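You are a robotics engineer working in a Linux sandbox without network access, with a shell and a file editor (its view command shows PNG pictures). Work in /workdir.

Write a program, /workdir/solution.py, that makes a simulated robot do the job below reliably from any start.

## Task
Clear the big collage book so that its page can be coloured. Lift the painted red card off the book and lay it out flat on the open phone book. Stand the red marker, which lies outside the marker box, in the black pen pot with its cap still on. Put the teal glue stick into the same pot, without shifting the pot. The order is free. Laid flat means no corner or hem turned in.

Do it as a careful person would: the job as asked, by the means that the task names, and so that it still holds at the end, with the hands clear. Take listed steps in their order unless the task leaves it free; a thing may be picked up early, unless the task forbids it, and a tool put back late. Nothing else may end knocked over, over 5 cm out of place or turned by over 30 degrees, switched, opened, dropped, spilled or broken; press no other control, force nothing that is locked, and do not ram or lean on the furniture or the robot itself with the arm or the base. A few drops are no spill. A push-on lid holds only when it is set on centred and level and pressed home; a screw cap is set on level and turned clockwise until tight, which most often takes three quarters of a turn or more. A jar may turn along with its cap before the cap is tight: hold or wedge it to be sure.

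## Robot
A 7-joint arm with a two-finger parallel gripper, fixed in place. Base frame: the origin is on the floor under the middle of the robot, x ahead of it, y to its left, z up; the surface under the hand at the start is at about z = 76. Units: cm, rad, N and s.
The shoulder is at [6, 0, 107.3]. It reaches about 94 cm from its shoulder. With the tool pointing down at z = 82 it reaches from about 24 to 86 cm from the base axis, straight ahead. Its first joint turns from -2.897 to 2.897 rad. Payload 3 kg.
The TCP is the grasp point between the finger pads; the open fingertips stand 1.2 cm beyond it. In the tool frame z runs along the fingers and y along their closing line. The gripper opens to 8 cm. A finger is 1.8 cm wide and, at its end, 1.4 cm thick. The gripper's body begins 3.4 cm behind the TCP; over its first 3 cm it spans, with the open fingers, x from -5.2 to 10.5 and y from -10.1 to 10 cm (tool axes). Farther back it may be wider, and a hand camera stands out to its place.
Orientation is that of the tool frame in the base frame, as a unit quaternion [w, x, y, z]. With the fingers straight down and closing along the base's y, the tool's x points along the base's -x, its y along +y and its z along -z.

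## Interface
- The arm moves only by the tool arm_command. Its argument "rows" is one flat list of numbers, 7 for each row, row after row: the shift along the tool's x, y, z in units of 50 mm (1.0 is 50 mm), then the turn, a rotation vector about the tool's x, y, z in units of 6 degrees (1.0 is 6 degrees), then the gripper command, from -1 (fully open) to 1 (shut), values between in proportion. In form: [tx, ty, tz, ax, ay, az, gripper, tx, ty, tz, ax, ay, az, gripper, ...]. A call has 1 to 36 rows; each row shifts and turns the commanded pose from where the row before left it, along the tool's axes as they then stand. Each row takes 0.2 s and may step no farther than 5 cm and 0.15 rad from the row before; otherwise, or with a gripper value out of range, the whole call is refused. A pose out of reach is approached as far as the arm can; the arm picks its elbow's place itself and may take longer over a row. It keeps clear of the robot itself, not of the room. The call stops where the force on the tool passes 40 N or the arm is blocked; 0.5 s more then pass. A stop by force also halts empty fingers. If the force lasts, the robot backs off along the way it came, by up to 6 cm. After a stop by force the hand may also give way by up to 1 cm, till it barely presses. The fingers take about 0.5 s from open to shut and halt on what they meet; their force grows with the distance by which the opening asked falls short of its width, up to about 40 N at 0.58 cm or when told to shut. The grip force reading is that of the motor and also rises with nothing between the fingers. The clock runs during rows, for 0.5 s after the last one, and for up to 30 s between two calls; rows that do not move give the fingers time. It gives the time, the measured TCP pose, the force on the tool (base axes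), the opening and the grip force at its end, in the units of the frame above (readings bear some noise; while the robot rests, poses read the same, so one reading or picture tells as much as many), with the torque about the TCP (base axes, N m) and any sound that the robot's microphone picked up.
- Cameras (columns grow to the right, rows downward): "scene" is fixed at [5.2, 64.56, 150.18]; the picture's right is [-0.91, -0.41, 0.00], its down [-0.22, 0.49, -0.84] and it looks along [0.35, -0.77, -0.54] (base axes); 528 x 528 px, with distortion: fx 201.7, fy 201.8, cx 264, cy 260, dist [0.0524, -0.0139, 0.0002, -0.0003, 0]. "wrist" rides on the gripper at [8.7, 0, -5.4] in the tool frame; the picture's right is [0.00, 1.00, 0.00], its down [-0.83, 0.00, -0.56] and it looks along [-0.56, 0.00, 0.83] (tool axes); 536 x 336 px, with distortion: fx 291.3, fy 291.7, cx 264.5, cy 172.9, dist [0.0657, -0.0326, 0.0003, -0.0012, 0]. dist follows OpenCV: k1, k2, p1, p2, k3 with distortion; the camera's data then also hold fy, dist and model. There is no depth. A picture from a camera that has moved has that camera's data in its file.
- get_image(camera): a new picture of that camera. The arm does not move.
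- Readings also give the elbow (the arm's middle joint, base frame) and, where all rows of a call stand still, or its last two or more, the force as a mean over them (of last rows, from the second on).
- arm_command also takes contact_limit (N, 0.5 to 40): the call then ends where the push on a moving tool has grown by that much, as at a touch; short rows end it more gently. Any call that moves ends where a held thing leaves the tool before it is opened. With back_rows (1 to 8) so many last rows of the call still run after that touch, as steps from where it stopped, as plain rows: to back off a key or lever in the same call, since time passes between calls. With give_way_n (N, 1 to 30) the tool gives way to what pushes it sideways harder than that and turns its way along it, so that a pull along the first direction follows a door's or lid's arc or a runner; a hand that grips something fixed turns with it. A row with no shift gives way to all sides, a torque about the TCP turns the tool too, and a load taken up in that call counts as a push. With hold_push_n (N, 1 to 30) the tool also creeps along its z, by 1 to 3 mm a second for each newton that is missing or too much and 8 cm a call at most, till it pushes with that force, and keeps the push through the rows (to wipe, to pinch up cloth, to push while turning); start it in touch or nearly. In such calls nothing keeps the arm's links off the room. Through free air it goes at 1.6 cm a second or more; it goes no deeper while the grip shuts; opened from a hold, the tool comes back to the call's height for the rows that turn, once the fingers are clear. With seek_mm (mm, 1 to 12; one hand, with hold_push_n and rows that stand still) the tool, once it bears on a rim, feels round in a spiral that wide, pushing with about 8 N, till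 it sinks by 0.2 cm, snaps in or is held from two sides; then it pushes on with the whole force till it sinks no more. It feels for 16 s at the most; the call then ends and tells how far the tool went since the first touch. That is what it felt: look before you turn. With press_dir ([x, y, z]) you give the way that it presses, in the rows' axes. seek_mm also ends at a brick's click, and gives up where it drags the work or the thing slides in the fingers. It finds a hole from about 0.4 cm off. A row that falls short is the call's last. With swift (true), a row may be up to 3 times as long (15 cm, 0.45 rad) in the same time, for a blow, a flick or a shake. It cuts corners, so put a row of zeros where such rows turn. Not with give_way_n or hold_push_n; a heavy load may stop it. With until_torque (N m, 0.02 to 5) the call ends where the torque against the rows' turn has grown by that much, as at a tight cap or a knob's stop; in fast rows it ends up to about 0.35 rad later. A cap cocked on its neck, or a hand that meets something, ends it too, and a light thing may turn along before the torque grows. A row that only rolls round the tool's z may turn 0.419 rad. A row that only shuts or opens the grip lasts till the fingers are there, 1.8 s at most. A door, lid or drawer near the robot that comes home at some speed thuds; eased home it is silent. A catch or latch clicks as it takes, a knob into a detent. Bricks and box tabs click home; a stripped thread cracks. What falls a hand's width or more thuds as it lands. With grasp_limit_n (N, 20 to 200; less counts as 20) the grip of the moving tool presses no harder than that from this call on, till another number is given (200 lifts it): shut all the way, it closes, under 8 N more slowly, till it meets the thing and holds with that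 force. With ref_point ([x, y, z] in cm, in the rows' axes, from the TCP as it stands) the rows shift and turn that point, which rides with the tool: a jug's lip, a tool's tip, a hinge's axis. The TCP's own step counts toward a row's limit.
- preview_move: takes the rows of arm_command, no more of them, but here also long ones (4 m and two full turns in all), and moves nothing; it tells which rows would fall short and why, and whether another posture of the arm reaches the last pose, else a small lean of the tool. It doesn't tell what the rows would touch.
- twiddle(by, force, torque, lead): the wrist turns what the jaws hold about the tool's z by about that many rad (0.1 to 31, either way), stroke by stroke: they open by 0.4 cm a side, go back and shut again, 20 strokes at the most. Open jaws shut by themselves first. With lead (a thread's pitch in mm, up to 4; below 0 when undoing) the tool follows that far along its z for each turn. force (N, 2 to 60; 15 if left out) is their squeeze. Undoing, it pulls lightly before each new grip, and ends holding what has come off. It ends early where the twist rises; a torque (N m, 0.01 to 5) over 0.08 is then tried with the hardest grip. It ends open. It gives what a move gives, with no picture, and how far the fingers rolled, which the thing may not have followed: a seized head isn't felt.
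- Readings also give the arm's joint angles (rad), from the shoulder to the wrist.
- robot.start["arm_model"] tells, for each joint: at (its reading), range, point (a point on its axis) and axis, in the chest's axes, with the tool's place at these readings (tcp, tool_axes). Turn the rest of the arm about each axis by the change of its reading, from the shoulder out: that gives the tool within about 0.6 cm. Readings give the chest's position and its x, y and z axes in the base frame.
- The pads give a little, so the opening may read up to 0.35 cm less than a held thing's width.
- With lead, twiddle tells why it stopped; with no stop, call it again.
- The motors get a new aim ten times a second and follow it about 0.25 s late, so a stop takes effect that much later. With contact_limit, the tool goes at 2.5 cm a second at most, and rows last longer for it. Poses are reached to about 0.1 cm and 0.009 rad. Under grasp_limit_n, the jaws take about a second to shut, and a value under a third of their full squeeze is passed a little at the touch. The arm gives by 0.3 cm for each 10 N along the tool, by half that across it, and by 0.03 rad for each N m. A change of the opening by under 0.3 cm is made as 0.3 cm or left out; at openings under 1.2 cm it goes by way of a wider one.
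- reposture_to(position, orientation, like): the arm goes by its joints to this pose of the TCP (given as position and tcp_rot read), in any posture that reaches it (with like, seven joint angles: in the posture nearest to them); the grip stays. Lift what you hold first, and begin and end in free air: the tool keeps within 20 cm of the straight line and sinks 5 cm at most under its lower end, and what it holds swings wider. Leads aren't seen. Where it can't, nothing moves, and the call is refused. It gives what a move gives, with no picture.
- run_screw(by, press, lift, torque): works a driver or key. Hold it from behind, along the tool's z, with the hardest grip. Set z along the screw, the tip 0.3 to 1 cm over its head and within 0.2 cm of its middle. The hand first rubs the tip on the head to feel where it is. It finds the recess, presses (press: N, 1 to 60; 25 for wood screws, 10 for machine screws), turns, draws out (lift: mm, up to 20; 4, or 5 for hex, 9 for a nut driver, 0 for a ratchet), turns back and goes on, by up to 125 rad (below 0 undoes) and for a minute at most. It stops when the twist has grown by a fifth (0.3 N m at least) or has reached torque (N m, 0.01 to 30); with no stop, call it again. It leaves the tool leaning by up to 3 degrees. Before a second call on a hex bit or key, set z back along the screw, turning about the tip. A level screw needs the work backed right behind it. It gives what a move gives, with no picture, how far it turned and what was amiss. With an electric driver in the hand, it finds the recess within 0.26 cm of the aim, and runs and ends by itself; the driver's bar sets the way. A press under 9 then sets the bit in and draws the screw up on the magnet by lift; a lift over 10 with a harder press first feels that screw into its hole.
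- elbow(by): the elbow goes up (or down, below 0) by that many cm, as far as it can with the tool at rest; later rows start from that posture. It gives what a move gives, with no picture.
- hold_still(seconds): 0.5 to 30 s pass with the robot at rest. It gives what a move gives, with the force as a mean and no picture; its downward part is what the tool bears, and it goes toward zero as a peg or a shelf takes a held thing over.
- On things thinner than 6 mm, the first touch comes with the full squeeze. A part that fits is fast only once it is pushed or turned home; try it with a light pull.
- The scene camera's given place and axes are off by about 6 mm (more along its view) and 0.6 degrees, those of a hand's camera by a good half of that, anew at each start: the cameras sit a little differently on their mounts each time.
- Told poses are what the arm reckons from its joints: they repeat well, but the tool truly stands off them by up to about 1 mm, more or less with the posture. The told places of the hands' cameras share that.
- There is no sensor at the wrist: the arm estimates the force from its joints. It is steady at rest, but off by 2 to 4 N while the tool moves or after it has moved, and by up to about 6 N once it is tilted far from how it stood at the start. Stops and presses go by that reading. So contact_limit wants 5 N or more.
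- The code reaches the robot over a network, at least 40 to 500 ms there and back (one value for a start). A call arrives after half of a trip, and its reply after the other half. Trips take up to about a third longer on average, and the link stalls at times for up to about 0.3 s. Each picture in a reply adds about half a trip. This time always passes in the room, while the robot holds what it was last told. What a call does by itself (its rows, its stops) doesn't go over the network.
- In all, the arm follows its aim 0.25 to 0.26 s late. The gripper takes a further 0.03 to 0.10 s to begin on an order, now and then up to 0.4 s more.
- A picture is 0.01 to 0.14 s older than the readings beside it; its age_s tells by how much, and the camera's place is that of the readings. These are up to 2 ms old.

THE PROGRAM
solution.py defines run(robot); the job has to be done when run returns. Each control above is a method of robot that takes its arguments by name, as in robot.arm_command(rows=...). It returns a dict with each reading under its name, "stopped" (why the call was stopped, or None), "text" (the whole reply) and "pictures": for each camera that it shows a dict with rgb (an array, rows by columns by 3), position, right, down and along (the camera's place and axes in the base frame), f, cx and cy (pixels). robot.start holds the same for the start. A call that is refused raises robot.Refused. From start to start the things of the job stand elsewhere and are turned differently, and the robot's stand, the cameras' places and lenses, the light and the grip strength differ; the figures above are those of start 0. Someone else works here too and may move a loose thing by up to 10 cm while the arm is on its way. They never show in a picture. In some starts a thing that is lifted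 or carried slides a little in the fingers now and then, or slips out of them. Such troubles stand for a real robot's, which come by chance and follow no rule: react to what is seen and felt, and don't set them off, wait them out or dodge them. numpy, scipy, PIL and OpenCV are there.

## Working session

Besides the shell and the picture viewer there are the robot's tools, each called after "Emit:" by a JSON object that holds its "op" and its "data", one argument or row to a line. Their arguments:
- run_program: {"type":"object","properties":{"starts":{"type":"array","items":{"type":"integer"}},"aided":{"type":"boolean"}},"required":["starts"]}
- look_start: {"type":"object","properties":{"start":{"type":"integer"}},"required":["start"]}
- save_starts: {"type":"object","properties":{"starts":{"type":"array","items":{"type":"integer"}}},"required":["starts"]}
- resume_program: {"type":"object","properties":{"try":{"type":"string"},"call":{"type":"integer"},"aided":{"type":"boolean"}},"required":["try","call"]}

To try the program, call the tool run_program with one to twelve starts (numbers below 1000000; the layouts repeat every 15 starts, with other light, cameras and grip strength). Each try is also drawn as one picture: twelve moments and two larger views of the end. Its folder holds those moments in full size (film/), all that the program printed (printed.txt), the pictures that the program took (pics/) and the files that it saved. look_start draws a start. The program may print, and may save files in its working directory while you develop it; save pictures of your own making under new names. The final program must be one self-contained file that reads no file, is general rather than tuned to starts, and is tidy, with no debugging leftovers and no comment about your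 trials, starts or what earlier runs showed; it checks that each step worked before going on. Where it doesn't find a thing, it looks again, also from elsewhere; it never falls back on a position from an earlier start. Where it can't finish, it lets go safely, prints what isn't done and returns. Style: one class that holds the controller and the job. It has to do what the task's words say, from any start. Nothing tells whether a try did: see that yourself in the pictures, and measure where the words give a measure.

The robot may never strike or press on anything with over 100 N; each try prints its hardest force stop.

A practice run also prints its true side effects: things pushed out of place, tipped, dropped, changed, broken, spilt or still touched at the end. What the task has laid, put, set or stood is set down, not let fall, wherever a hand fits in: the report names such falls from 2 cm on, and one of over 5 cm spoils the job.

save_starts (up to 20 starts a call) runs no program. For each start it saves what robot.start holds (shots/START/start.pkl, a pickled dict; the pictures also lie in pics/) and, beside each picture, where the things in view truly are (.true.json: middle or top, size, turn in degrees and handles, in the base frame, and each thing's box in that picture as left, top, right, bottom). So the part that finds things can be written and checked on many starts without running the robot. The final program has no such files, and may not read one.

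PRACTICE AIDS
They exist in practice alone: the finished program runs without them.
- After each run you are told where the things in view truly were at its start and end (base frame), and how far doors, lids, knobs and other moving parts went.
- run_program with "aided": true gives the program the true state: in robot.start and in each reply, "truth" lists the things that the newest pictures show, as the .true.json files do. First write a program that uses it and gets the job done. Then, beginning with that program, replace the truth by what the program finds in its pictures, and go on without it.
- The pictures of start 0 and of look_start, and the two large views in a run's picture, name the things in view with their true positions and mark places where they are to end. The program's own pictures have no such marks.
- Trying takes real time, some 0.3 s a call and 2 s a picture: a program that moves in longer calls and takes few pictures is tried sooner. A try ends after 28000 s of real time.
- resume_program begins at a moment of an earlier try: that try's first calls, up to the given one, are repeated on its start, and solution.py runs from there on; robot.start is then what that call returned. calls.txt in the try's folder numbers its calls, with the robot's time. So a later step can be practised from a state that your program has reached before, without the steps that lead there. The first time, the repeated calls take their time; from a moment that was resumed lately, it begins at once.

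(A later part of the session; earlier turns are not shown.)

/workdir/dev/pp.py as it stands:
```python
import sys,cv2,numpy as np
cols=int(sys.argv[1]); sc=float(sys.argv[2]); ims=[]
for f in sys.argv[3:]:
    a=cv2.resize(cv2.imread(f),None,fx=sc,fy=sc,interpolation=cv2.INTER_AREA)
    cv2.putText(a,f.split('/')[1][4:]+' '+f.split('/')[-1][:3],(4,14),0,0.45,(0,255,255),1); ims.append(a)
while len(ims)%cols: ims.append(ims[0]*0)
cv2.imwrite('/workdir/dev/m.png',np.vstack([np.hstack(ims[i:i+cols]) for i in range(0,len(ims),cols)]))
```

Emit:
{"op": "run_program", "data": {
  "starts": [122,123,124,125,126,127,128,129]
}}

```text
start 122: the program ran to its end; ended at 314 s after 139 calls; force stops 0; side effects: none; picture: runs/041_start122/film.png
truly, at the start (base frame, cm): painted red card middle [65.0, 33.2, 78.2], its own corners [[57.9, 43.1, 78.1], [58.0, 23.1, 78.1], [72.2, 23.3, 78.1], [72.0, 43.2, 78.1]], 100% lying open; open phone book top [65.1, 9.6, 77.0], turned -90.0 degrees; red marker middle [42.0, 50.0, 76.9], turned -87.0 degrees; pot top [27.3, 40.0, 76.4], turned -16.0 degrees; teal glue stick middle [83.6, 18.8, 77.3], turned 153.0 degrees; pen pot middle [27.3, 40.0, 80.9], turned -16.0 degrees; striped paper tape middle [59.5, -2.7, 76.7], turned -90.0 degrees; torn snippet of cream paper middle [66.9, 2.6, 77.0], its own corners [[66.2, 3.4, 77.0], [66.0, 2.3, 77.0], [67.6, 1.9, 77.0], [67.9, 3.0, 77.0]], 100% lying open; top page of the phone book middle [65.1, 9.6, 77.0], its own corners [[51.4, 19.0, 77.0], [51.1, 0.4, 77.0], [78.8, 0.1, 77.0], [79.1, 18.7, 77.0]], 100% lying open; old phone book middle [65.5, 10.5, 77.0], turned -90.0 degrees; blue paper tape middle [76.0, -7.0, 76.7], turned -90.0 degrees
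truly, at the end (base frame, cm): painted red card middle [65.0, 9.1, 77.1], its own corners [[75.1, 16.1, 77.0], [55.1, 16.2, 77.0], [55.0, 2.0, 77.0], [75.0, 1.9, 77.0]], 100% lying open; open phone book top [65.1, 9.6, 77.0], turned -90.0 degrees; red marker middle [27.8, 41.7, 82.5], turned 138.0 degrees; teal glue stick middle [26.6, 40.4, 80.8], turned 103.0 degrees; pen pot middle [27.3, 40.0, 80.9], turned -16.0 degrees; top page of the phone book middle [65.1, 9.6, 77.0], its own corners [[51.4, 19.0, 77.0], [51.1, 0.4, 77.0], [78.8, 0.1, 77.0], [79.1, 18.7, 77.0]], 100% lying open; old phone book middle [65.5, 10.5, 77.0], turned -90.0 degrees; quilt page of the glue book middle [65.6, 33.7, 78.1], turned to -0.0 degrees (shut 0.0, open 180.0); second page of the glue book middle [65.6, 33.7, 78.0], turned to -0.0 degrees (shut 0.0, open 180.0); third page of the glue book middle [65.6, 33.7, 77.9], turned to -0.0 degrees (shut 0.0, open 180.0); striped paper tape middle [59.5, -2.7, 76.7], turned -90.0 degrees; green cutting mat middle [69.8, 30.0, 76.1], turned -90.0 degrees; big glue book middle [66.3, 33.7, 77.1], turned -90.0 degrees; tuck flap of the marker box middle [61.0, 41.2, 78.8], turned to 94.0 degrees (shut 0.0, open 90.0); blue paper tape middle [76.0, -7.0, 76.7], turned -90.0 degrees; lid of the marker box middle [61.0, 42.9, 78.4], turned to 74.1 degrees (shut 0.0, open 180.0)
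truly, parts that move: quilt page of the glue book turns from 0 (shut) to 180 (open) degrees: -0 at the start, -0 to -0 on the way, -0 at the end; second page of the glue book turns from 0 (shut) to 180 (open) degrees: -0 at the start, -0 to -0 on the way, -0 at the end; third page of the glue book turns from 0 (shut) to 180 (open) degrees: -0 at the start, -0 to -0 on the way, -0 at the end; tuck flap of the marker box turns from 0 (shut) to 90 (open) degrees: 94 at the start, 94 to 94 on the way, 94 at the end; lid of the marker box turns from 0 (shut) to 180 (open) degrees: 74 at the start, 74 to 74.1 on the way, 74.1 at the end; knob of the teal glue stick turns from 0 (shut) to 720 (open) degrees: 180 at the start, 180 to 180.4 on the way, 180.4 at the end; knob of the plum glue stick turns from 0 (shut) to 720 (open) degrees: 180 at the start, 180 to 180 on the way, 180 at the end

start 123: the program ran to its end; ended at 341 s after 143 calls; force stops 0; side effects: none; picture: runs/041_start123/film.png
truly, at the start (base frame, cm): painted red card middle [65.0, 33.2, 78.2], its own corners [[57.8, 43.1, 78.1], [58.0, 23.1, 78.1], [72.2, 23.3, 78.1], [72.0, 43.3, 78.1]], 100% lying open; open phone book top [65.1, 9.6, 77.0], turned -90.0 degrees; red marker middle [41.9, 50.0, 76.9], turned -87.0 degrees; pot top [31.1, 18.4, 76.4], turned 54.0 degrees; teal glue stick middle [83.6, 18.8, 77.3], turned 153.0 degrees; pen pot middle [31.1, 18.4, 80.9], turned 54.0 degrees; cap of the green marker middle [52.6, 45.9, 79.0], turned -179.0 degrees; cap of the blue marker middle [54.4, 46.0, 79.0], turned 0.0 degrees; cap of the orange marker middle [56.2, 46.0, 79.0], turned 1.0 degrees; tuck flap of the marker box middle [61.0, 41.2, 78.8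], turned to 94.0 degrees (shut 0.0, open 90.0); cap of the purple marker middle [58.2, 46.0, 79.0], turned -179.0 degrees; cap of the red marker middle [47.0, 50.0, 77.1], turned -87.0 degrees; lid of the marker box middle [61.0, 42.9, 78.4], turned to 74.0 degrees (shut 0.0, open 180.0); cap of the brown marker middle [60.0, 46.1, 79.0], turned 0.0 degrees; quilt page of the glue book middle [65.7, 33.7, 78.1], turned to -0.0 degrees (shut 0.0, open 180.0); second page of the glue book middle [65.7, 33.7, 78.0], turned to -0.0 degrees (shut 0.0, open 180.0)
truly, at the end (base frame, cm): painted red card middle [65.2, 9.2, 77.1], its own corners [[75.3, 16.2, 77.0], [55.3, 16.4, 77.0], [55.1, 2.2, 77.0], [75.1, 2.0, 77.0]], 100% lying open; open phone book top [65.1, 9.6, 77.0], turned -90.0 degrees; red marker middle [29.2, 17.9, 82.7], turned 95.0 degrees; pot top [31.1, 18.4, 76.4], turned 54.0 degrees; teal glue stick middle [30.5, 19.0, 80.9], turned 141.0 degrees; pen pot middle [31.1, 18.4, 80.9], turned 54.0 degrees; top page of the phone book middle [65.1, 9.6, 77.0], its own corners [[51.4, 19.1, 77.0], [51.1, 0.4, 77.0], [78.8, 0.1, 77.0], [79.1, 18.7, 77.0]], 100% lying open; old phone book middle [65.5, 10.5, 77.0], turned -90.0 degrees; quilt page of the glue book middle [65.6, 33.7, 78.1], turned to -0.0 degrees (shut 0.0, open 180.0); second page of the glue book middle [65.6, 33.7, 78.0], turned to -0.0 degrees (shut 0.0, open 180.0); third page of the glue book middle [65.6, 33.7, 77.9], turned to -0.0 degrees (shut 0.0, open 180.0); striped paper tape middle [59.5, -2.7, 76.7], turned -90.0 degrees; green cutting mat middle [69.8, 30.0, 76.1], turned -90.0 degrees; big glue book middle [66.3, 33.7, 77.1], turned -90.0 degrees; tuck flap of the marker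 box middle [61.0, 41.2, 78.8], turned to 94.0 degrees (shut 0.0, open 90.0); blue paper tape middle [76.0, -7.0, 76.7], turned -90.0 degrees
truly, parts that move: tuck flap of the marker box turns from 0 (shut) to 90 (open) degrees: 94 at the start, 94 to 94 on the way, 94 at the end; lid of the marker box turns from 0 (shut) to 180 (open) degrees: 74 at the start, 74 to 74.1 on the way, 74.1 at the end; quilt page of the glue book turns from 0 (shut) to 180 (open) degrees: -0 at the start, -0 to -0 on the way, -0 at the end; second page of the glue book turns from 0 (shut) to 180 (open) degrees: -0 at the start, -0 to -0 on the way, -0 at the end; third page of the glue book turns from 0 (shut) to 180 (open) degrees: -0 at the start, -0 to -0 on the way, -0 at the end; knob of the teal glue stick turns from 0 (shut) to 720 (open) degrees: 180 at the start, 180 to 180 on the way, 180 at the end; front half of the glue book turns from 180 (shut) to 0 (open) degrees: -0 at the start, -0 to -0 on the way, -0 at the end; knob of the plum glue stick turns from 0 (shut) to 720 (open) degrees: 180 at the start, 180 to 180 on the way, 180 at the end

start 124: the program ran to its end; ended at 272 s after 135 calls; force stops 0; side effects: none; picture: runs/041_start124/film.png
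truly, at the start (base frame, cm): painted red card middle [65.0, 48.2, 78.2], its own corners [[57.8, 58.1, 78.1], [58.0, 38.1, 78.1], [72.2, 38.3, 78.1], [72.0, 58.3, 78.1]], 100% lying open; open phone book top [65.1, 24.6, 77.0], turned -90.0 degrees; red marker middle [41.9, 65.0, 76.9], turned -87.0 degrees; pot top [28.1, 29.7, 76.4], turned 25.0 degrees; teal glue stick middle [83.6, 33.8, 77.3], turned 153.0 degrees; pen pot middle [28.1, 29.7, 80.9], turned 25.0 degrees
truly, at the end (base frame, cm): painted red card middle [64.9, 23.8, 77.1], its own corners [[74.9, 30.8, 77.0], [54.9, 31.0, 77.0], [54.9, 16.8, 77.0], [74.8, 16.6, 77.0]], 100% lying open; open phone book top [65.1, 24.6, 77.0], turned -90.0 degrees; pot top [28.1, 29.7, 76.4], turned 25.0 degrees; pen pot middle [28.1, 29.7, 80.9], turned 25.0 degrees; top page of the phone book middle [65.1, 24.6, 77.0], its own corners [[51.4, 34.1, 77.0], [51.1, 15.4, 77.0], [78.8, 15.1, 77.0], [79.1, 33.7, 77.0]], 100% lying open; old phone book middle [65.5, 25.5, 77.0], turned -90.0 degrees; striped paper tape middle [59.5, 12.3, 76.7], turned -90.0 degrees; quilt page of the glue book middle [65.6, 48.7, 78.1], turned to -0.0 degrees (shut 0.0, open 180.0); second page of the glue book middle [65.6, 48.7, 78.0], turned to -0.0 degrees (shut 0.0, open 180.0); third page of the glue book middle [65.6, 48.7, 77.9], turned to -0.0 degrees (shut 0.0, open 180.0); green cutting mat middle [69.8, 45.0, 76.1], turned -90.0 degrees; big glue book middle [66.2, 48.7, 77.1], turned -90.0 degrees; blue paper tape middle [76.0, 8.0, 76.7], turned -90.0 degrees; tuck flap of the marker box middle [61.0, 56.2, 78.8], turned to 94.0 degrees (shut 0.0, open 90.0); cap of the red marker middle [25.1, 30.9, 87.2],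 turned 82.0 degrees; lid of the marker box middle [60.9, 57.9, 78.4], turned to 74.1 degrees (shut 0.0, open 180.0)
truly, parts that move: quilt page of the glue book turns from 0 (shut) to 180 (open) degrees: -0 at the start, -0 to -0 on the way, -0 at the end; second page of the glue book turns from 0 (shut) to 180 (open) degrees: -0 at the start, -0 to -0 on the way, -0 at the end; third page of the glue book turns from 0 (shut) to 180 (open) degrees: -0 at the start, -0 to -0 on the way, -0 at the end; tuck flap of the marker box turns from 0 (shut) to 90 (open) degrees: 94 at the start, 94 to 94 on the way, 94 at the end; knob of the teal glue stick turns from 0 (shut) to 720 (open) degrees: 180 at the start, 180 to 180.1 on the way, 180.1 at the end; lid of the marker box turns from 0 (shut) to 180 (open) degrees: 74 at the start, 74 to 74.1 on the way, 74.1 at the end; knob of the plum glue stick turns from 0 (shut) to 720 (open) degrees: 180 at the start, 180 to 180 on the way, 180 at the end

start 125: the program ran to its end; ended at 255 s after 138 calls; force stops 0; side effects: none; picture: runs/041_start125/film.png
truly, at the start (base frame, cm): painted red card middle [65.0, 38.2, 78.2], its own corners [[57.9, 48.1, 78.1], [58.0, 28.1, 78.1], [72.2, 28.3, 78.1], [72.0, 48.2, 78.1]], 100% lying open; open phone book top [65.1, 14.6, 77.0], turned -90.0 degrees; red marker middle [42.0, 55.0, 76.9], turned -87.0 degrees; pot top [36.9, 39.6, 76.4], turned -145.0 degrees; teal glue stick middle [83.6, 23.8, 77.3], turned 153.0 degrees; pen pot middle [36.9, 39.6, 80.9], turned -145.0 degrees
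truly, at the end (base frame, cm): painted red card middle [64.7, 13.7, 77.1], its own corners [[74.5, 21.2, 77.0], [54.5, 20.4, 77.0], [55.0, 6.2, 77.0], [75.0, 7.0, 77.0]], 100% lying open; open phone book top [65.1, 14.6, 77.0], turned -90.0 degrees; red marker middle [37.6, 41.2, 82.5], turned 93.0 degrees; pen pot middle [36.9, 39.6, 80.9], turned -145.0 degrees; top page of the phone book middle [65.1, 14.6, 77.0], its own corners [[51.4, 24.0, 77.0], [51.1, 5.4, 77.0], [78.8, 5.1, 77.0], [79.1, 23.7, 77.0]], 100% lying open; old phone book middle [65.5, 15.5, 77.0], turned -90.0 degrees; striped paper tape middle [59.5, 2.3, 76.7], turned -90.0 degrees; quilt page of the glue book middle [65.6, 38.6, 78.1], turned to -0.0 degrees (shut 0.0, open 180.0); second page of the glue book middle [65.6, 38.6, 78.0], turned to -0.0 degrees (shut 0.0, open 180.0); third page of the glue book middle [65.6, 38.6, 77.9], turned to -0.0 degrees (shut 0.0, open 180.0); green cutting mat middle [69.8, 35.0, 76.1], turned -90.0 degrees; big glue book middle [66.3, 38.7, 77.1], turned -90.0 degrees; tuck flap of the marker box middle [61.0, 46.2, 78.8], turned to 94.0 degrees (shut 0.0, open 90.0); blue paper tape middle [76.0, -2.0, 76.7], turned -90.0 degrees; knob of the teal glue stick middle [36.9, 39.5, 84.6], turned to 180.5 degrees (shut 0.0, open 720.0); lid of the marker box middle [61.0, 47.9, 78.4], turned to 74.1 degrees (shut 0.0, open 180.0)
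truly, parts that move: quilt page of the glue book turns from 0 (shut) to 180 (open) degrees: -0 at the start, -0 to -0 on the way, -0 at the end; second page of the glue book turns from 0 (shut) to 180 (open) degrees: -0 at the start, -0 to -0 on the way, -0 at the end; third page of the glue book turns from 0 (shut) to 180 (open) degrees: -0 at the start, -0 to -0 on the way, -0 at the end; tuck flap of the marker box turns from 0 (shut) to 90 (open) degrees: 94 at the start, 94 to 94 on the way, 94 at the end; lid of the marker box turns from 0 (shut) to 180 (open) degrees: 74 at the start, 74 to 74.1 on the way, 74.1 at the end; knob of the teal glue stick turns from 0 (shut) to 720 (open) degrees: 180 at the start, 180 to 180.5 on the way, 180.5 at the end; knob of the plum glue stick turns from 0 (shut) to 720 (open) degrees: 180 at the start, 180 to 180 on the way, 180 at the end

start 126: the program ran to its end; ended at 320 s after 167 calls; force stops 0; side effects: none; picture: runs/041_start126/film.png
truly, at the start (base frame, cm): painted red card middle [65.0, 38.2, 78.2], its own corners [[57.9, 48.1, 78.1], [58.0, 28.1, 78.1], [72.2, 28.3, 78.1], [72.0, 48.2, 78.1]], 100% lying open; open phone book top [65.1, 14.6, 77.0], turned -90.0 degrees; red marker middle [42.0, 55.0, 76.9], turned -87.0 degrees; pot top [35.4, 17.7, 76.4], turned 119.0 degrees; teal glue stick middle [83.6, 23.8, 77.3], turned 153.0 degrees; pen pot middle [35.4, 17.7, 80.9], turned 119.0 degrees; cap of the green marker middle [52.6, 50.9, 79.0], turned -179.0 degrees; cap of the blue marker middle [54.4, 51.0, 79.0], turned 0.0 degrees; cap of the orange marker middle [56.2, 51.0, 79.0], turned 1.0 degrees; cap of the red marker middle [47.1, 55.0, 77.1], turned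 -87.0 degrees; cap of the purple marker middle [58.2, 51.0, 79.0], turned -179.0 degrees; tuck flap of the marker box middle [61.0, 46.2, 78.8], turned to 94.0 degrees (shut 0.0, open 90.0); green marker middle [52.5, 56.0, 78.9], turned -179.0 degrees; cap of the brown marker middle [60.0, 51.1, 79.0], turned 0.0 degrees; lid of the marker box middle [61.0, 47.9, 78.4], turned to 74.0 degrees (shut 0.0, open 180.0); blue marker middle [54.3, 56.1, 79.0], turned 0.0 degrees
truly, at the end (base frame, cm): painted red card middle [65.0, 14.0, 77.1], its own corners [[75.0, 21.0, 77.0], [55.0, 21.1, 77.0], [54.9, 7.0, 77.0], [74.9, 6.8, 77.0]], 100% lying open; open phone book top [65.0, 14.6, 77.0], turned -90.0 degrees; red marker middle [34.2, 17.3, 82.4], turned -156.0 degrees; pot top [35.4, 17.7, 76.4], turned 119.0 degrees; teal glue stick middle [35.9, 17.1, 80.9], turned 110.0 degrees; pen pot middle [35.4, 17.7, 80.9], turned 119.0 degrees; top page of the phone book middle [65.0, 14.5, 77.0], its own corners [[51.3, 24.0, 77.0], [51.1, 5.4, 77.0], [78.8, 5.1, 77.0], [79.0, 23.7, 77.0]], 100% lying open; old phone book middle [65.4, 15.5, 77.0], turned -90.0 degrees; striped paper tape middle [59.5, 2.3, 76.7], turned -90.0 degrees; knob of the teal glue stick middle [35.9, 17.1, 84.6], turned to 180.0 degrees (shut 0.0, open 720.0); quilt page of the glue book middle [65.7, 38.7, 78.1], turned to -0.0 degrees (shut 0.0, open 180.0); cap of the red marker middle [33.9, 14.8, 86.8], turned -156.0 degrees; third page of the glue book middle [65.7, 38.7, 77.9], turned to -0.0 degrees (shut 0.0, open 180.0); green cutting mat middle [69.8, 35.0, 76.1], turned -90.0 degrees; big glue book middle [66.3, 38.7, 77.1], turned -90.0 degrees; tuck flap of the marker box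 middle [61.0, 46.2, 78.8], turned to 94.0 degrees (shut 0.0, open 90.0)
truly, parts that move: tuck flap of the marker box turns from 0 (shut) to 90 (open) degrees: 94 at the start, 94 to 94 on the way, 94 at the end; lid of the marker box turns from 0 (shut) to 180 (open) degrees: 74 at the start, 74 to 74.1 on the way, 74.1 at the end; quilt page of the glue book turns from 0 (shut) to 180 (open) degrees: -0 at the start, -0 to -0 on the way, -0 at the end; second page of the glue book turns from 0 (shut) to 180 (open) degrees: -0 at the start, -0 to -0 on the way, -0 at the end; third page of the glue book turns from 0 (shut) to 180 (open) degrees: -0 at the start, -0 to -0 on the way, -0 at the end; knob of the teal glue stick turns from 0 (shut) to 720 (open) degrees: 180 at the start, 180 to 180 on the way, 180 at the end; knob of the plum glue stick turns from 0 (shut) to 720 (open) degrees: 180 at the start, 180 to 180 on the way, 180 at the end

start 127: the program ran to its end; ended at 276 s after 142 calls; force stops 0; side effects: none; picture: runs/041_start127/film.png
truly, at the start (base frame, cm): painted red card middle [65.0, 38.2, 78.2], its own corners [[57.8, 48.1, 78.1], [58.0, 28.1, 78.1], [72.2, 28.3, 78.1], [72.0, 48.3, 78.1]], 100% lying open; open phone book top [65.1, 14.6, 77.0], turned -90.0 degrees; red marker middle [41.9, 55.0, 76.9], turned -87.0 degrees; teal glue stick middle [83.6, 23.8, 77.3], turned 153.0 degrees; pen pot middle [38.2, 45.7, 80.9], turned 68.0 degrees; striped paper tape middle [59.5, 2.3, 76.7], turned -90.0 degrees; rubber brayer middle [59.4, -33.0, 77.2], turned -90.0 degrees; roller of the brayer middle [67.0, -33.0, 77.6], turned to 0.0 degrees (shut 0.0, open 360.0); stapler arm middle [78.9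, -15.0, 79.7], turned to -0.0 degrees (shut 0.0, open 7.0); torn snippet of cream paper middle [66.9, 7.6, 77.0], its own corners [[66.2, 8.4, 77.0], [66.0, 7.3, 77.0], [67.6, 6.9, 77.0], [67.9, 8.0, 77.0]], 100% lying open; blue paper tape middle [76.0, -2.0, 76.7], turned -90.0 degrees; wine-red stapler middle [79.0, -15.0, 77.8], turned -90.0 degrees; top page of the phone book middle [65.1, 14.6, 77.0], its own corners [[51.4, 24.1, 77.0], [51.1, 5.4, 77.0], [78.8, 5.1, 77.0], [79.1, 23.7, 77.0]], 100% lying open
truly, at the end (base frame, cm): painted red card middle [65.1, 14.1, 77.1], its own corners [[75.2, 21.1, 77.0], [55.2, 21.2, 77.0], [55.1, 7.0, 77.0], [75.1, 6.9, 77.0]], 100% lying open; open phone book top [65.1, 14.6, 77.0], turned -90.0 degrees; red marker middle [37.7, 44.0, 82.9], turned 97.0 degrees; teal glue stick middle [38.3, 45.7, 80.9], turned 110.0 degrees; pen pot middle [38.2, 45.7, 80.9], turned 68.0 degrees; top page of the phone book middle [65.1, 14.6, 77.0], its own corners [[51.4, 24.1, 77.0], [51.1, 5.4, 77.0], [78.8, 5.1, 77.0], [79.1, 23.7, 77.0]], 100% lying open; old phone book middle [65.5, 15.5, 77.0], turned -90.0 degrees; striped paper tape middle [59.5, 2.3, 76.7], turned -90.0 degrees; quilt page of the glue book middle [65.6, 38.7, 78.1], turned to -0.0 degrees (shut 0.0, open 180.0); second page of the glue book middle [65.6, 38.7, 78.0], turned to -0.0 degrees (shut 0.0, open 180.0); third page of the glue book middle [65.6, 38.7, 77.9], turned to -0.0 degrees (shut 0.0, open 180.0); green cutting mat middle [69.8, 35.0, 76.1], turned -90.0 degrees; big glue book middle [66.3, 38.7, 77.1], turned -90.0 degrees; tuck flap of the marker box middle [61.0, 46.2, 78.8], turned to 94.0 degrees (shut 0.0, open 90.0); blue paper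 tape middle [76.0, -2.0, 76.7], turned -90.0 degrees; cap of the red marker middle [37.7, 44.0, 88.0], turned 97.0 degrees
truly, parts that move: roller of the brayer turns from 0 (shut) to 360 (open) degrees: 0 at the start, 0 to 0 on the way, 0 at the end; stapler arm turns from 0 (shut) to 7 (open) degrees: -0 at the start, -0 to -0 on the way, -0 at the end; quilt page of the glue book turns from 0 (shut) to 180 (open) degrees: -0 at the start, -0 to -0 on the way, -0 at the end; second page of the glue book turns from 0 (shut) to 180 (open) degrees: -0 at the start, -0 to -0 on the way, -0 at the end; third page of the glue book turns from 0 (shut) to 180 (open) degrees: -0 at the start, -0 to -0 on the way, -0 at the end; tuck flap of the marker box turns from 0 (shut) to 90 (open) degrees: 94 at the start, 94 to 94 on the way, 94 at the end; lid of the marker box turns from 0 (shut) to 180 (open) degrees: 74 at the start, 74 to 74.1 on the way, 74.1 at the end; knob of the teal glue stick turns from 0 (shut) to 720 (open) degrees: 180 at the start, 180 to 180.1 on the way, 180.1 at the end

start 128: the program ran to its end; ended at 274 s after 139 calls; force stops 0; side effects: none; picture: runs/041_start128/film.png
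truly, at the start (base frame, cm): painted red card middle [65.0, 38.2, 78.2], its own corners [[57.8, 48.1, 78.1], [58.0, 28.1, 78.1], [72.2, 28.3, 78.1], [72.0, 48.3, 78.1]], 100% lying open; open phone book top [65.1, 14.6, 77.0], turned -90.0 degrees; red marker middle [41.9, 55.0, 76.9], turned -87.0 degrees; teal glue stick middle [83.6, 23.8, 77.3], turned 153.0 degrees; pen pot middle [41.1, 17.2, 80.9], turned -61.0 degrees; striped paper tape middle [59.5, 2.3, 76.7], turned -90.0 degrees; torn snippet of cream paper middle [66.9, 7.6, 77.0], its own corners [[66.2, 8.4, 77.0], [66.0, 7.3, 77.0], [67.6, 6.9, 77.0], [67.9, 8.0, 77.0]], 100% lying open; top page of the phone book middle [65.1, 14.6, 77.0], its own corners [[51.4, 24.1, 77.0], [51.1, 5.4, 77.0], [78.8, 5.1, 77.0], [79.1, 23.7, 77.0]], 100% lying open; blue paper tape middle [76.0, -2.0, 76.7], turned -90.0 degrees; stapler arm middle [78.9, -15.0, 79.7], turned to -0.0 degrees (shut 0.0, open 7.0); old phone book middle [65.5, 15.5, 77.0], turned -90.0 degrees; wine-red stapler middle [79.0, -15.0, 77.8], turned -90.0 degrees
truly, at the end (base frame, cm): painted red card middle [65.1, 14.1, 77.1], its own corners [[75.2, 21.1, 77.0], [55.2, 21.3, 77.0], [55.1, 7.1, 77.0], [75.1, 7.0, 77.0]], 100% lying open; open phone book top [65.1, 14.6, 77.0], turned -90.0 degrees; red marker middle [41.9, 18.9, 82.9], turned 173.0 degrees; pot top [41.1, 17.2, 76.4], turned -61.0 degrees; teal glue stick middle [41.0, 16.2, 80.9], turned 80.0 degrees; pen pot middle [41.1, 17.2, 80.9], turned -61.0 degrees; cap of the red marker middle [41.9, 18.9, 88.0], turned 173.0 degrees; top page of the phone book middle [65.1, 14.6, 77.0], its own corners [[51.4, 24.1, 77.0], [51.1, 5.4, 77.0], [78.8, 5.1, 77.0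], [79.1, 23.7, 77.0]], 100% lying open; old phone book middle [65.5, 15.5, 77.0], turned -90.0 degrees; knob of the teal glue stick middle [41.0, 16.2, 84.6], turned to 180.7 degrees (shut 0.0, open 720.0); striped paper tape middle [59.5, 2.3, 76.7], turned -90.0 degrees; quilt page of the glue book middle [65.6, 38.7, 78.1], turned to -0.0 degrees (shut 0.0, open 180.0); second page of the glue book middle [65.6, 38.7, 78.0], turned to -0.0 degrees (shut 0.0, open 180.0); third page of the glue book middle [65.6, 38.7, 77.9], turned to -0.0 degrees (shut 0.0, open 180.0); green cutting mat middle [69.8, 35.0, 76.1], turned -90.0 degrees; big glue book middle [66.3, 38.7, 77.1], turned -90.0 degrees
truly, parts that move: stapler arm turns from 0 (shut) to 7 (open) degrees: -0 at the start, -0 to -0 on the way, -0 at the end; quilt page of the glue book turns from 0 (shut) to 180 (open) degrees: -0 at the start, -0 to -0 on the way, -0 at the end; second page of the glue book turns from 0 (shut) to 180 (open) degrees: -0 at the start, -0 to -0 on the way, -0 at the end; third page of the glue book turns from 0 (shut) to 180 (open) degrees: -0 at the start, -0 to -0 on the way, -0 at the end; tuck flap of the marker box turns from 0 (shut) to 90 (open) degrees: 94 at the start, 94 to 94 on the way, 94 at the end; lid of the marker box turns from 0 (shut) to 180 (open) degrees: 74 at the start, 74 to 74.1 on the way, 74.1 at the end; knob of the teal glue stick turns from 0 (shut) to 720 (open) degrees: 180 at the start, 180 to 180.7 on the way, 180.7 at the end; knob of the plum glue stick turns from 0 (shut) to 720 (open) degrees: 180 at the start, 180 to 180 on the way, 180 at the end

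start 129: the program ran to its end; ended at 284 s after 139 calls; force stops 0; side effects: none; picture: runs/041_start129/film.png
truly, at the start (base frame, cm): painted red card middle [65.0, 38.2, 78.2], its own corners [[57.9, 48.1, 78.1], [58.0, 28.1, 78.1], [72.2, 28.3, 78.1], [72.0, 48.2, 78.1]], 100% lying open; open phone book top [65.1, 14.6, 77.0], turned -90.0 degrees; red marker middle [42.0, 55.0, 76.9], turned -87.0 degrees; teal glue stick middle [83.6, 23.8, 77.3], turned 153.0 degrees; pen pot middle [41.1, 26.5, 80.9], turned -83.0 degrees; striped paper tape middle [59.5, 2.3, 76.7], turned -90.0 degrees; top page of the phone book middle [65.1, 14.6, 77.0], its own corners [[51.4, 24.0, 77.0], [51.1, 5.4, 77.0], [78.8, 5.1, 77.0], [79.1, 23.7, 77.0]], 100% lying open; torn snippet of cream paper middle [66.9, 7.6, 77.0], its own corners [[66.2, 8.4, 77.0], [66.0, 7.3, 77.0], [67.6, 6.9, 77.0], [67.9, 8.0, 77.0]], 100% lying open; old phone book middle [65.5, 15.5, 77.0], turned -90.0 degrees; blue paper tape middle [76.0, -2.0, 76.7], turned -90.0 degrees
truly, at the end (base frame, cm): painted red card middle [65.0, 14.2, 77.1], its own corners [[75.4, 20.7, 77.0], [55.4, 21.9, 77.0], [54.6, 7.7, 77.0], [74.5, 6.5, 77.0]], 100% lying open; open phone book top [65.1, 14.6, 77.0], turned -90.0 degrees; red marker middle [40.9, 28.4, 82.9], turned -157.0 degrees; pot top [41.1, 26.5, 76.4], turned -83.0 degrees; teal glue stick middle [41.3, 25.6, 80.9], turned 93.0 degrees; pen pot middle [41.1, 26.5, 80.9], turned -83.0 degrees; cap of the red marker middle [40.9, 28.4, 88.0], turned -157.0 degrees; top page of the phone book middle [65.1, 14.6, 77.0], its own corners [[51.4, 24.0, 77.0], [51.1, 5.4, 77.0], [78.8, 5.1, 77.0], [79.1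, 23.7, 77.0]], 100% lying open; old phone book middle [65.5, 15.5, 77.0], turned -90.0 degrees; knob of the teal glue stick middle [41.3, 25.6, 84.6], turned to 180.0 degrees (shut 0.0, open 720.0); striped paper tape middle [59.5, 2.3, 76.7], turned -90.0 degrees; quilt page of the glue book middle [65.6, 38.6, 78.1], turned to -0.0 degrees (shut 0.0, open 180.0); second page of the glue book middle [65.6, 38.6, 78.0], turned to -0.0 degrees (shut 0.0, open 180.0); third page of the glue book middle [65.6, 38.6, 77.9], turned to -0.0 degrees (shut 0.0, open 180.0); green cutting mat middle [69.8, 35.0, 76.1], turned -90.0 degrees; big glue book middle [66.2, 38.7, 77.1], turned -90.0 degrees
truly, parts that move: quilt page of the glue book turns from 0 (shut) to 180 (open) degrees: -0 at the start, -0 to -0 on the way, -0 at the end; second page of the glue book turns from 0 (shut) to 180 (open) degrees: -0 at the start, -0 to -0 on the way, -0 at the end; third page of the glue book turns from 0 (shut) to 180 (open) degrees: -0 at the start, -0 to -0 on the way, -0 at the end; tuck flap of the marker box turns from 0 (shut) to 90 (open) degrees: 94 at the start, 94 to 94 on the way, 94 at the end; lid of the marker box turns from 0 (shut) to 180 (open) degrees: 74 at the start, 74 to 74.1 on the way, 74.1 at the end; knob of the teal glue stick turns from 0 (shut) to 720 (open) degrees: 180 at the start, 180 to 180 on the way, 180 at the end; knob of the plum glue stick turns from 0 (shut) to 720 (open) degrees: 180 at the start, 180 to 180 on the way, 180 at the end
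```

```bash
cd /workdir && for s in 122 123 124 125 126 127 128 129; do echo "$s: $(cat runs/041_start$s/printed.txt | head -3) $(ls runs/041_start$s/pics | grep -c wrist.png)"; done; ls runs/041_start126/pics | grep wrist.png | tr '\n' ' '; echo; ls runs/041_start127/pics | grep wrist.png | tr '\n' ' '; python dev/pp.py 2 1 $(for s in 124 125; do ls runs/041_start$s/pics/*wrist.png | tail -3 | head -2; done)
```

```text
122:  34
123:  34
124:  34
125:  35
126:  42
127:  37
128:  35
129:  35
000_wrist.png 003_wrist.png 006_wrist.png 009_wrist.png 012_wrist.png 015_wrist.png 017_wrist.png 022_wrist.png 024_wrist.png 027_wrist.png 033_wrist.png 048_wrist.png 052_wrist.png 055_wrist.png 062_wrist.png 083_wrist.png 086_wrist.png 088_wrist.png 094_wrist.png 101_wrist.png 109_wrist.png 111_wrist.png 114_wrist.png 116_wrist.png 118_wrist.png 124_wrist.png 131_wrist.png 135_wrist.png 139_wrist.png 142_wrist.png 153_wrist.png 155_wrist.png 157_wrist.png 161_wrist.png 167_wrist.png 174_wrist.png 178_wrist.png 182_wrist.png 185_wrist.png 195_wrist.png 197_wrist.png 200_wrist.png 
000_wrist.png 003_wrist.png 006_wrist.png 009_wrist.png 012_wrist.png 015_wrist.png 017_wrist.png 020_wrist.png 022_wrist.png 024_wrist.png 030_wrist.png 045_wrist.png 050_wrist.png 052_wrist.png 059_wrist.png 080_wrist.png 082_wrist.png 085_wrist.png 091_wrist.png 098_wrist.png 102_wrist.png 106_wrist.png 107_wrist.png 111_wrist.png 115_wrist.png 125_wrist.png 128_wrist.png 130_wrist.png 132_wrist.png 137_wrist.png 144_wrist.png 149_wrist.png 152_wrist.png 156_wrist.png 166_wrist.png 168_wrist.png 170_wrist.png 
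```

View /workdir/dev/m.png

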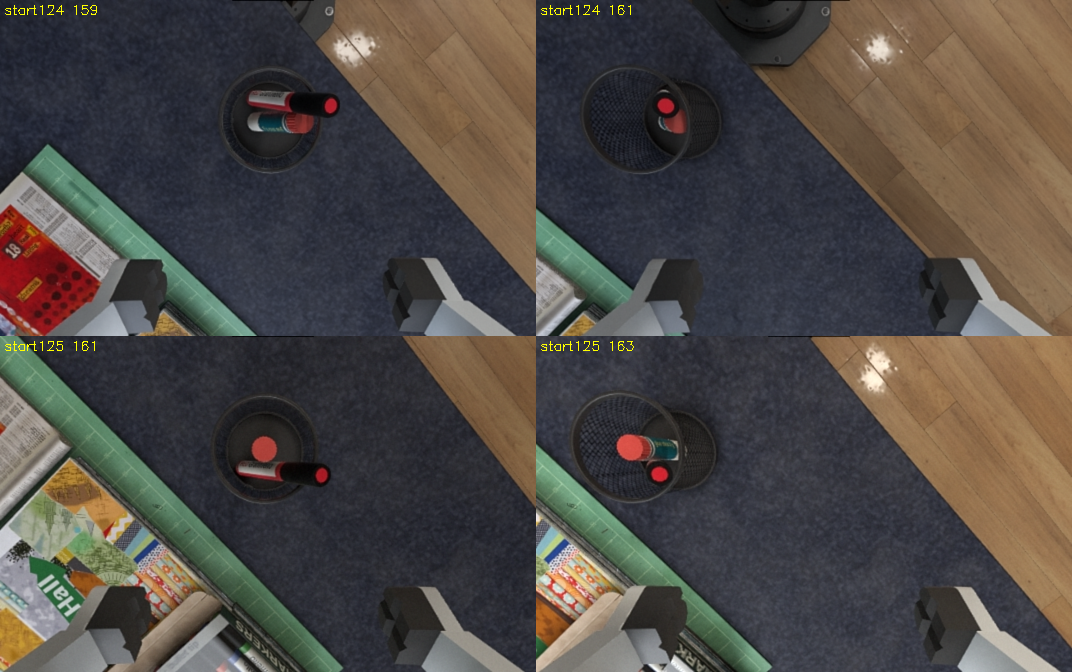

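```bash
cd /workdir && python dev/pp.py 3 0.7 $(for n in 088 094 101 109 111 114 116 118 124 131 135 139; do ls runs/041_start126/pics/${n}_wrist.png; done); sed -n 70,112p runs/041_start126/calls.txt | cut -c1-200
```

```text
70 149.5 s arm_command
71 152.7 s reposture_to
72 154.8 s arm_command
73 155.0 s get_image
74 156.1 s arm_command
75 158.7 s arm_command
76 162.0 s arm_command
77 162.9 s arm_command
78 164.4 s arm_command
79 164.6 s get_image
80 166.5 s arm_command
81 168.4 s arm_command
82 170.5 s arm_command
83 172.0 s arm_command
84 175.1 s reposture_to
85 176.2 s arm_command
86 176.4 s get_image
87 178.1 s arm_command
88 178.2 s get_image
89 180.6 s arm_command
90 180.8 s get_image
91 182.5 s arm_command
92 182.7 s get_image
93 185.5 s arm_command
94 185.7 s get_image
95 187.7 s arm_command
96 188.9 s arm_command
97 192.1 s reposture_to
98 194.0 s arm_command
99 194.2 s get_image
100 195.3 s arm_command
101 197.9 s arm_command
102 200.7 s arm_command
103 201.6 s arm_command
104 203.1 s arm_command
105 203.3 s get_image
106 205.1 s arm_command
107 206.9 s arm_command
108 208.4 s arm_command
109 208.6 s get_image
110 216.6 s reposture_to
111 217.9 s arm_command
112 218.1 s get_image
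```

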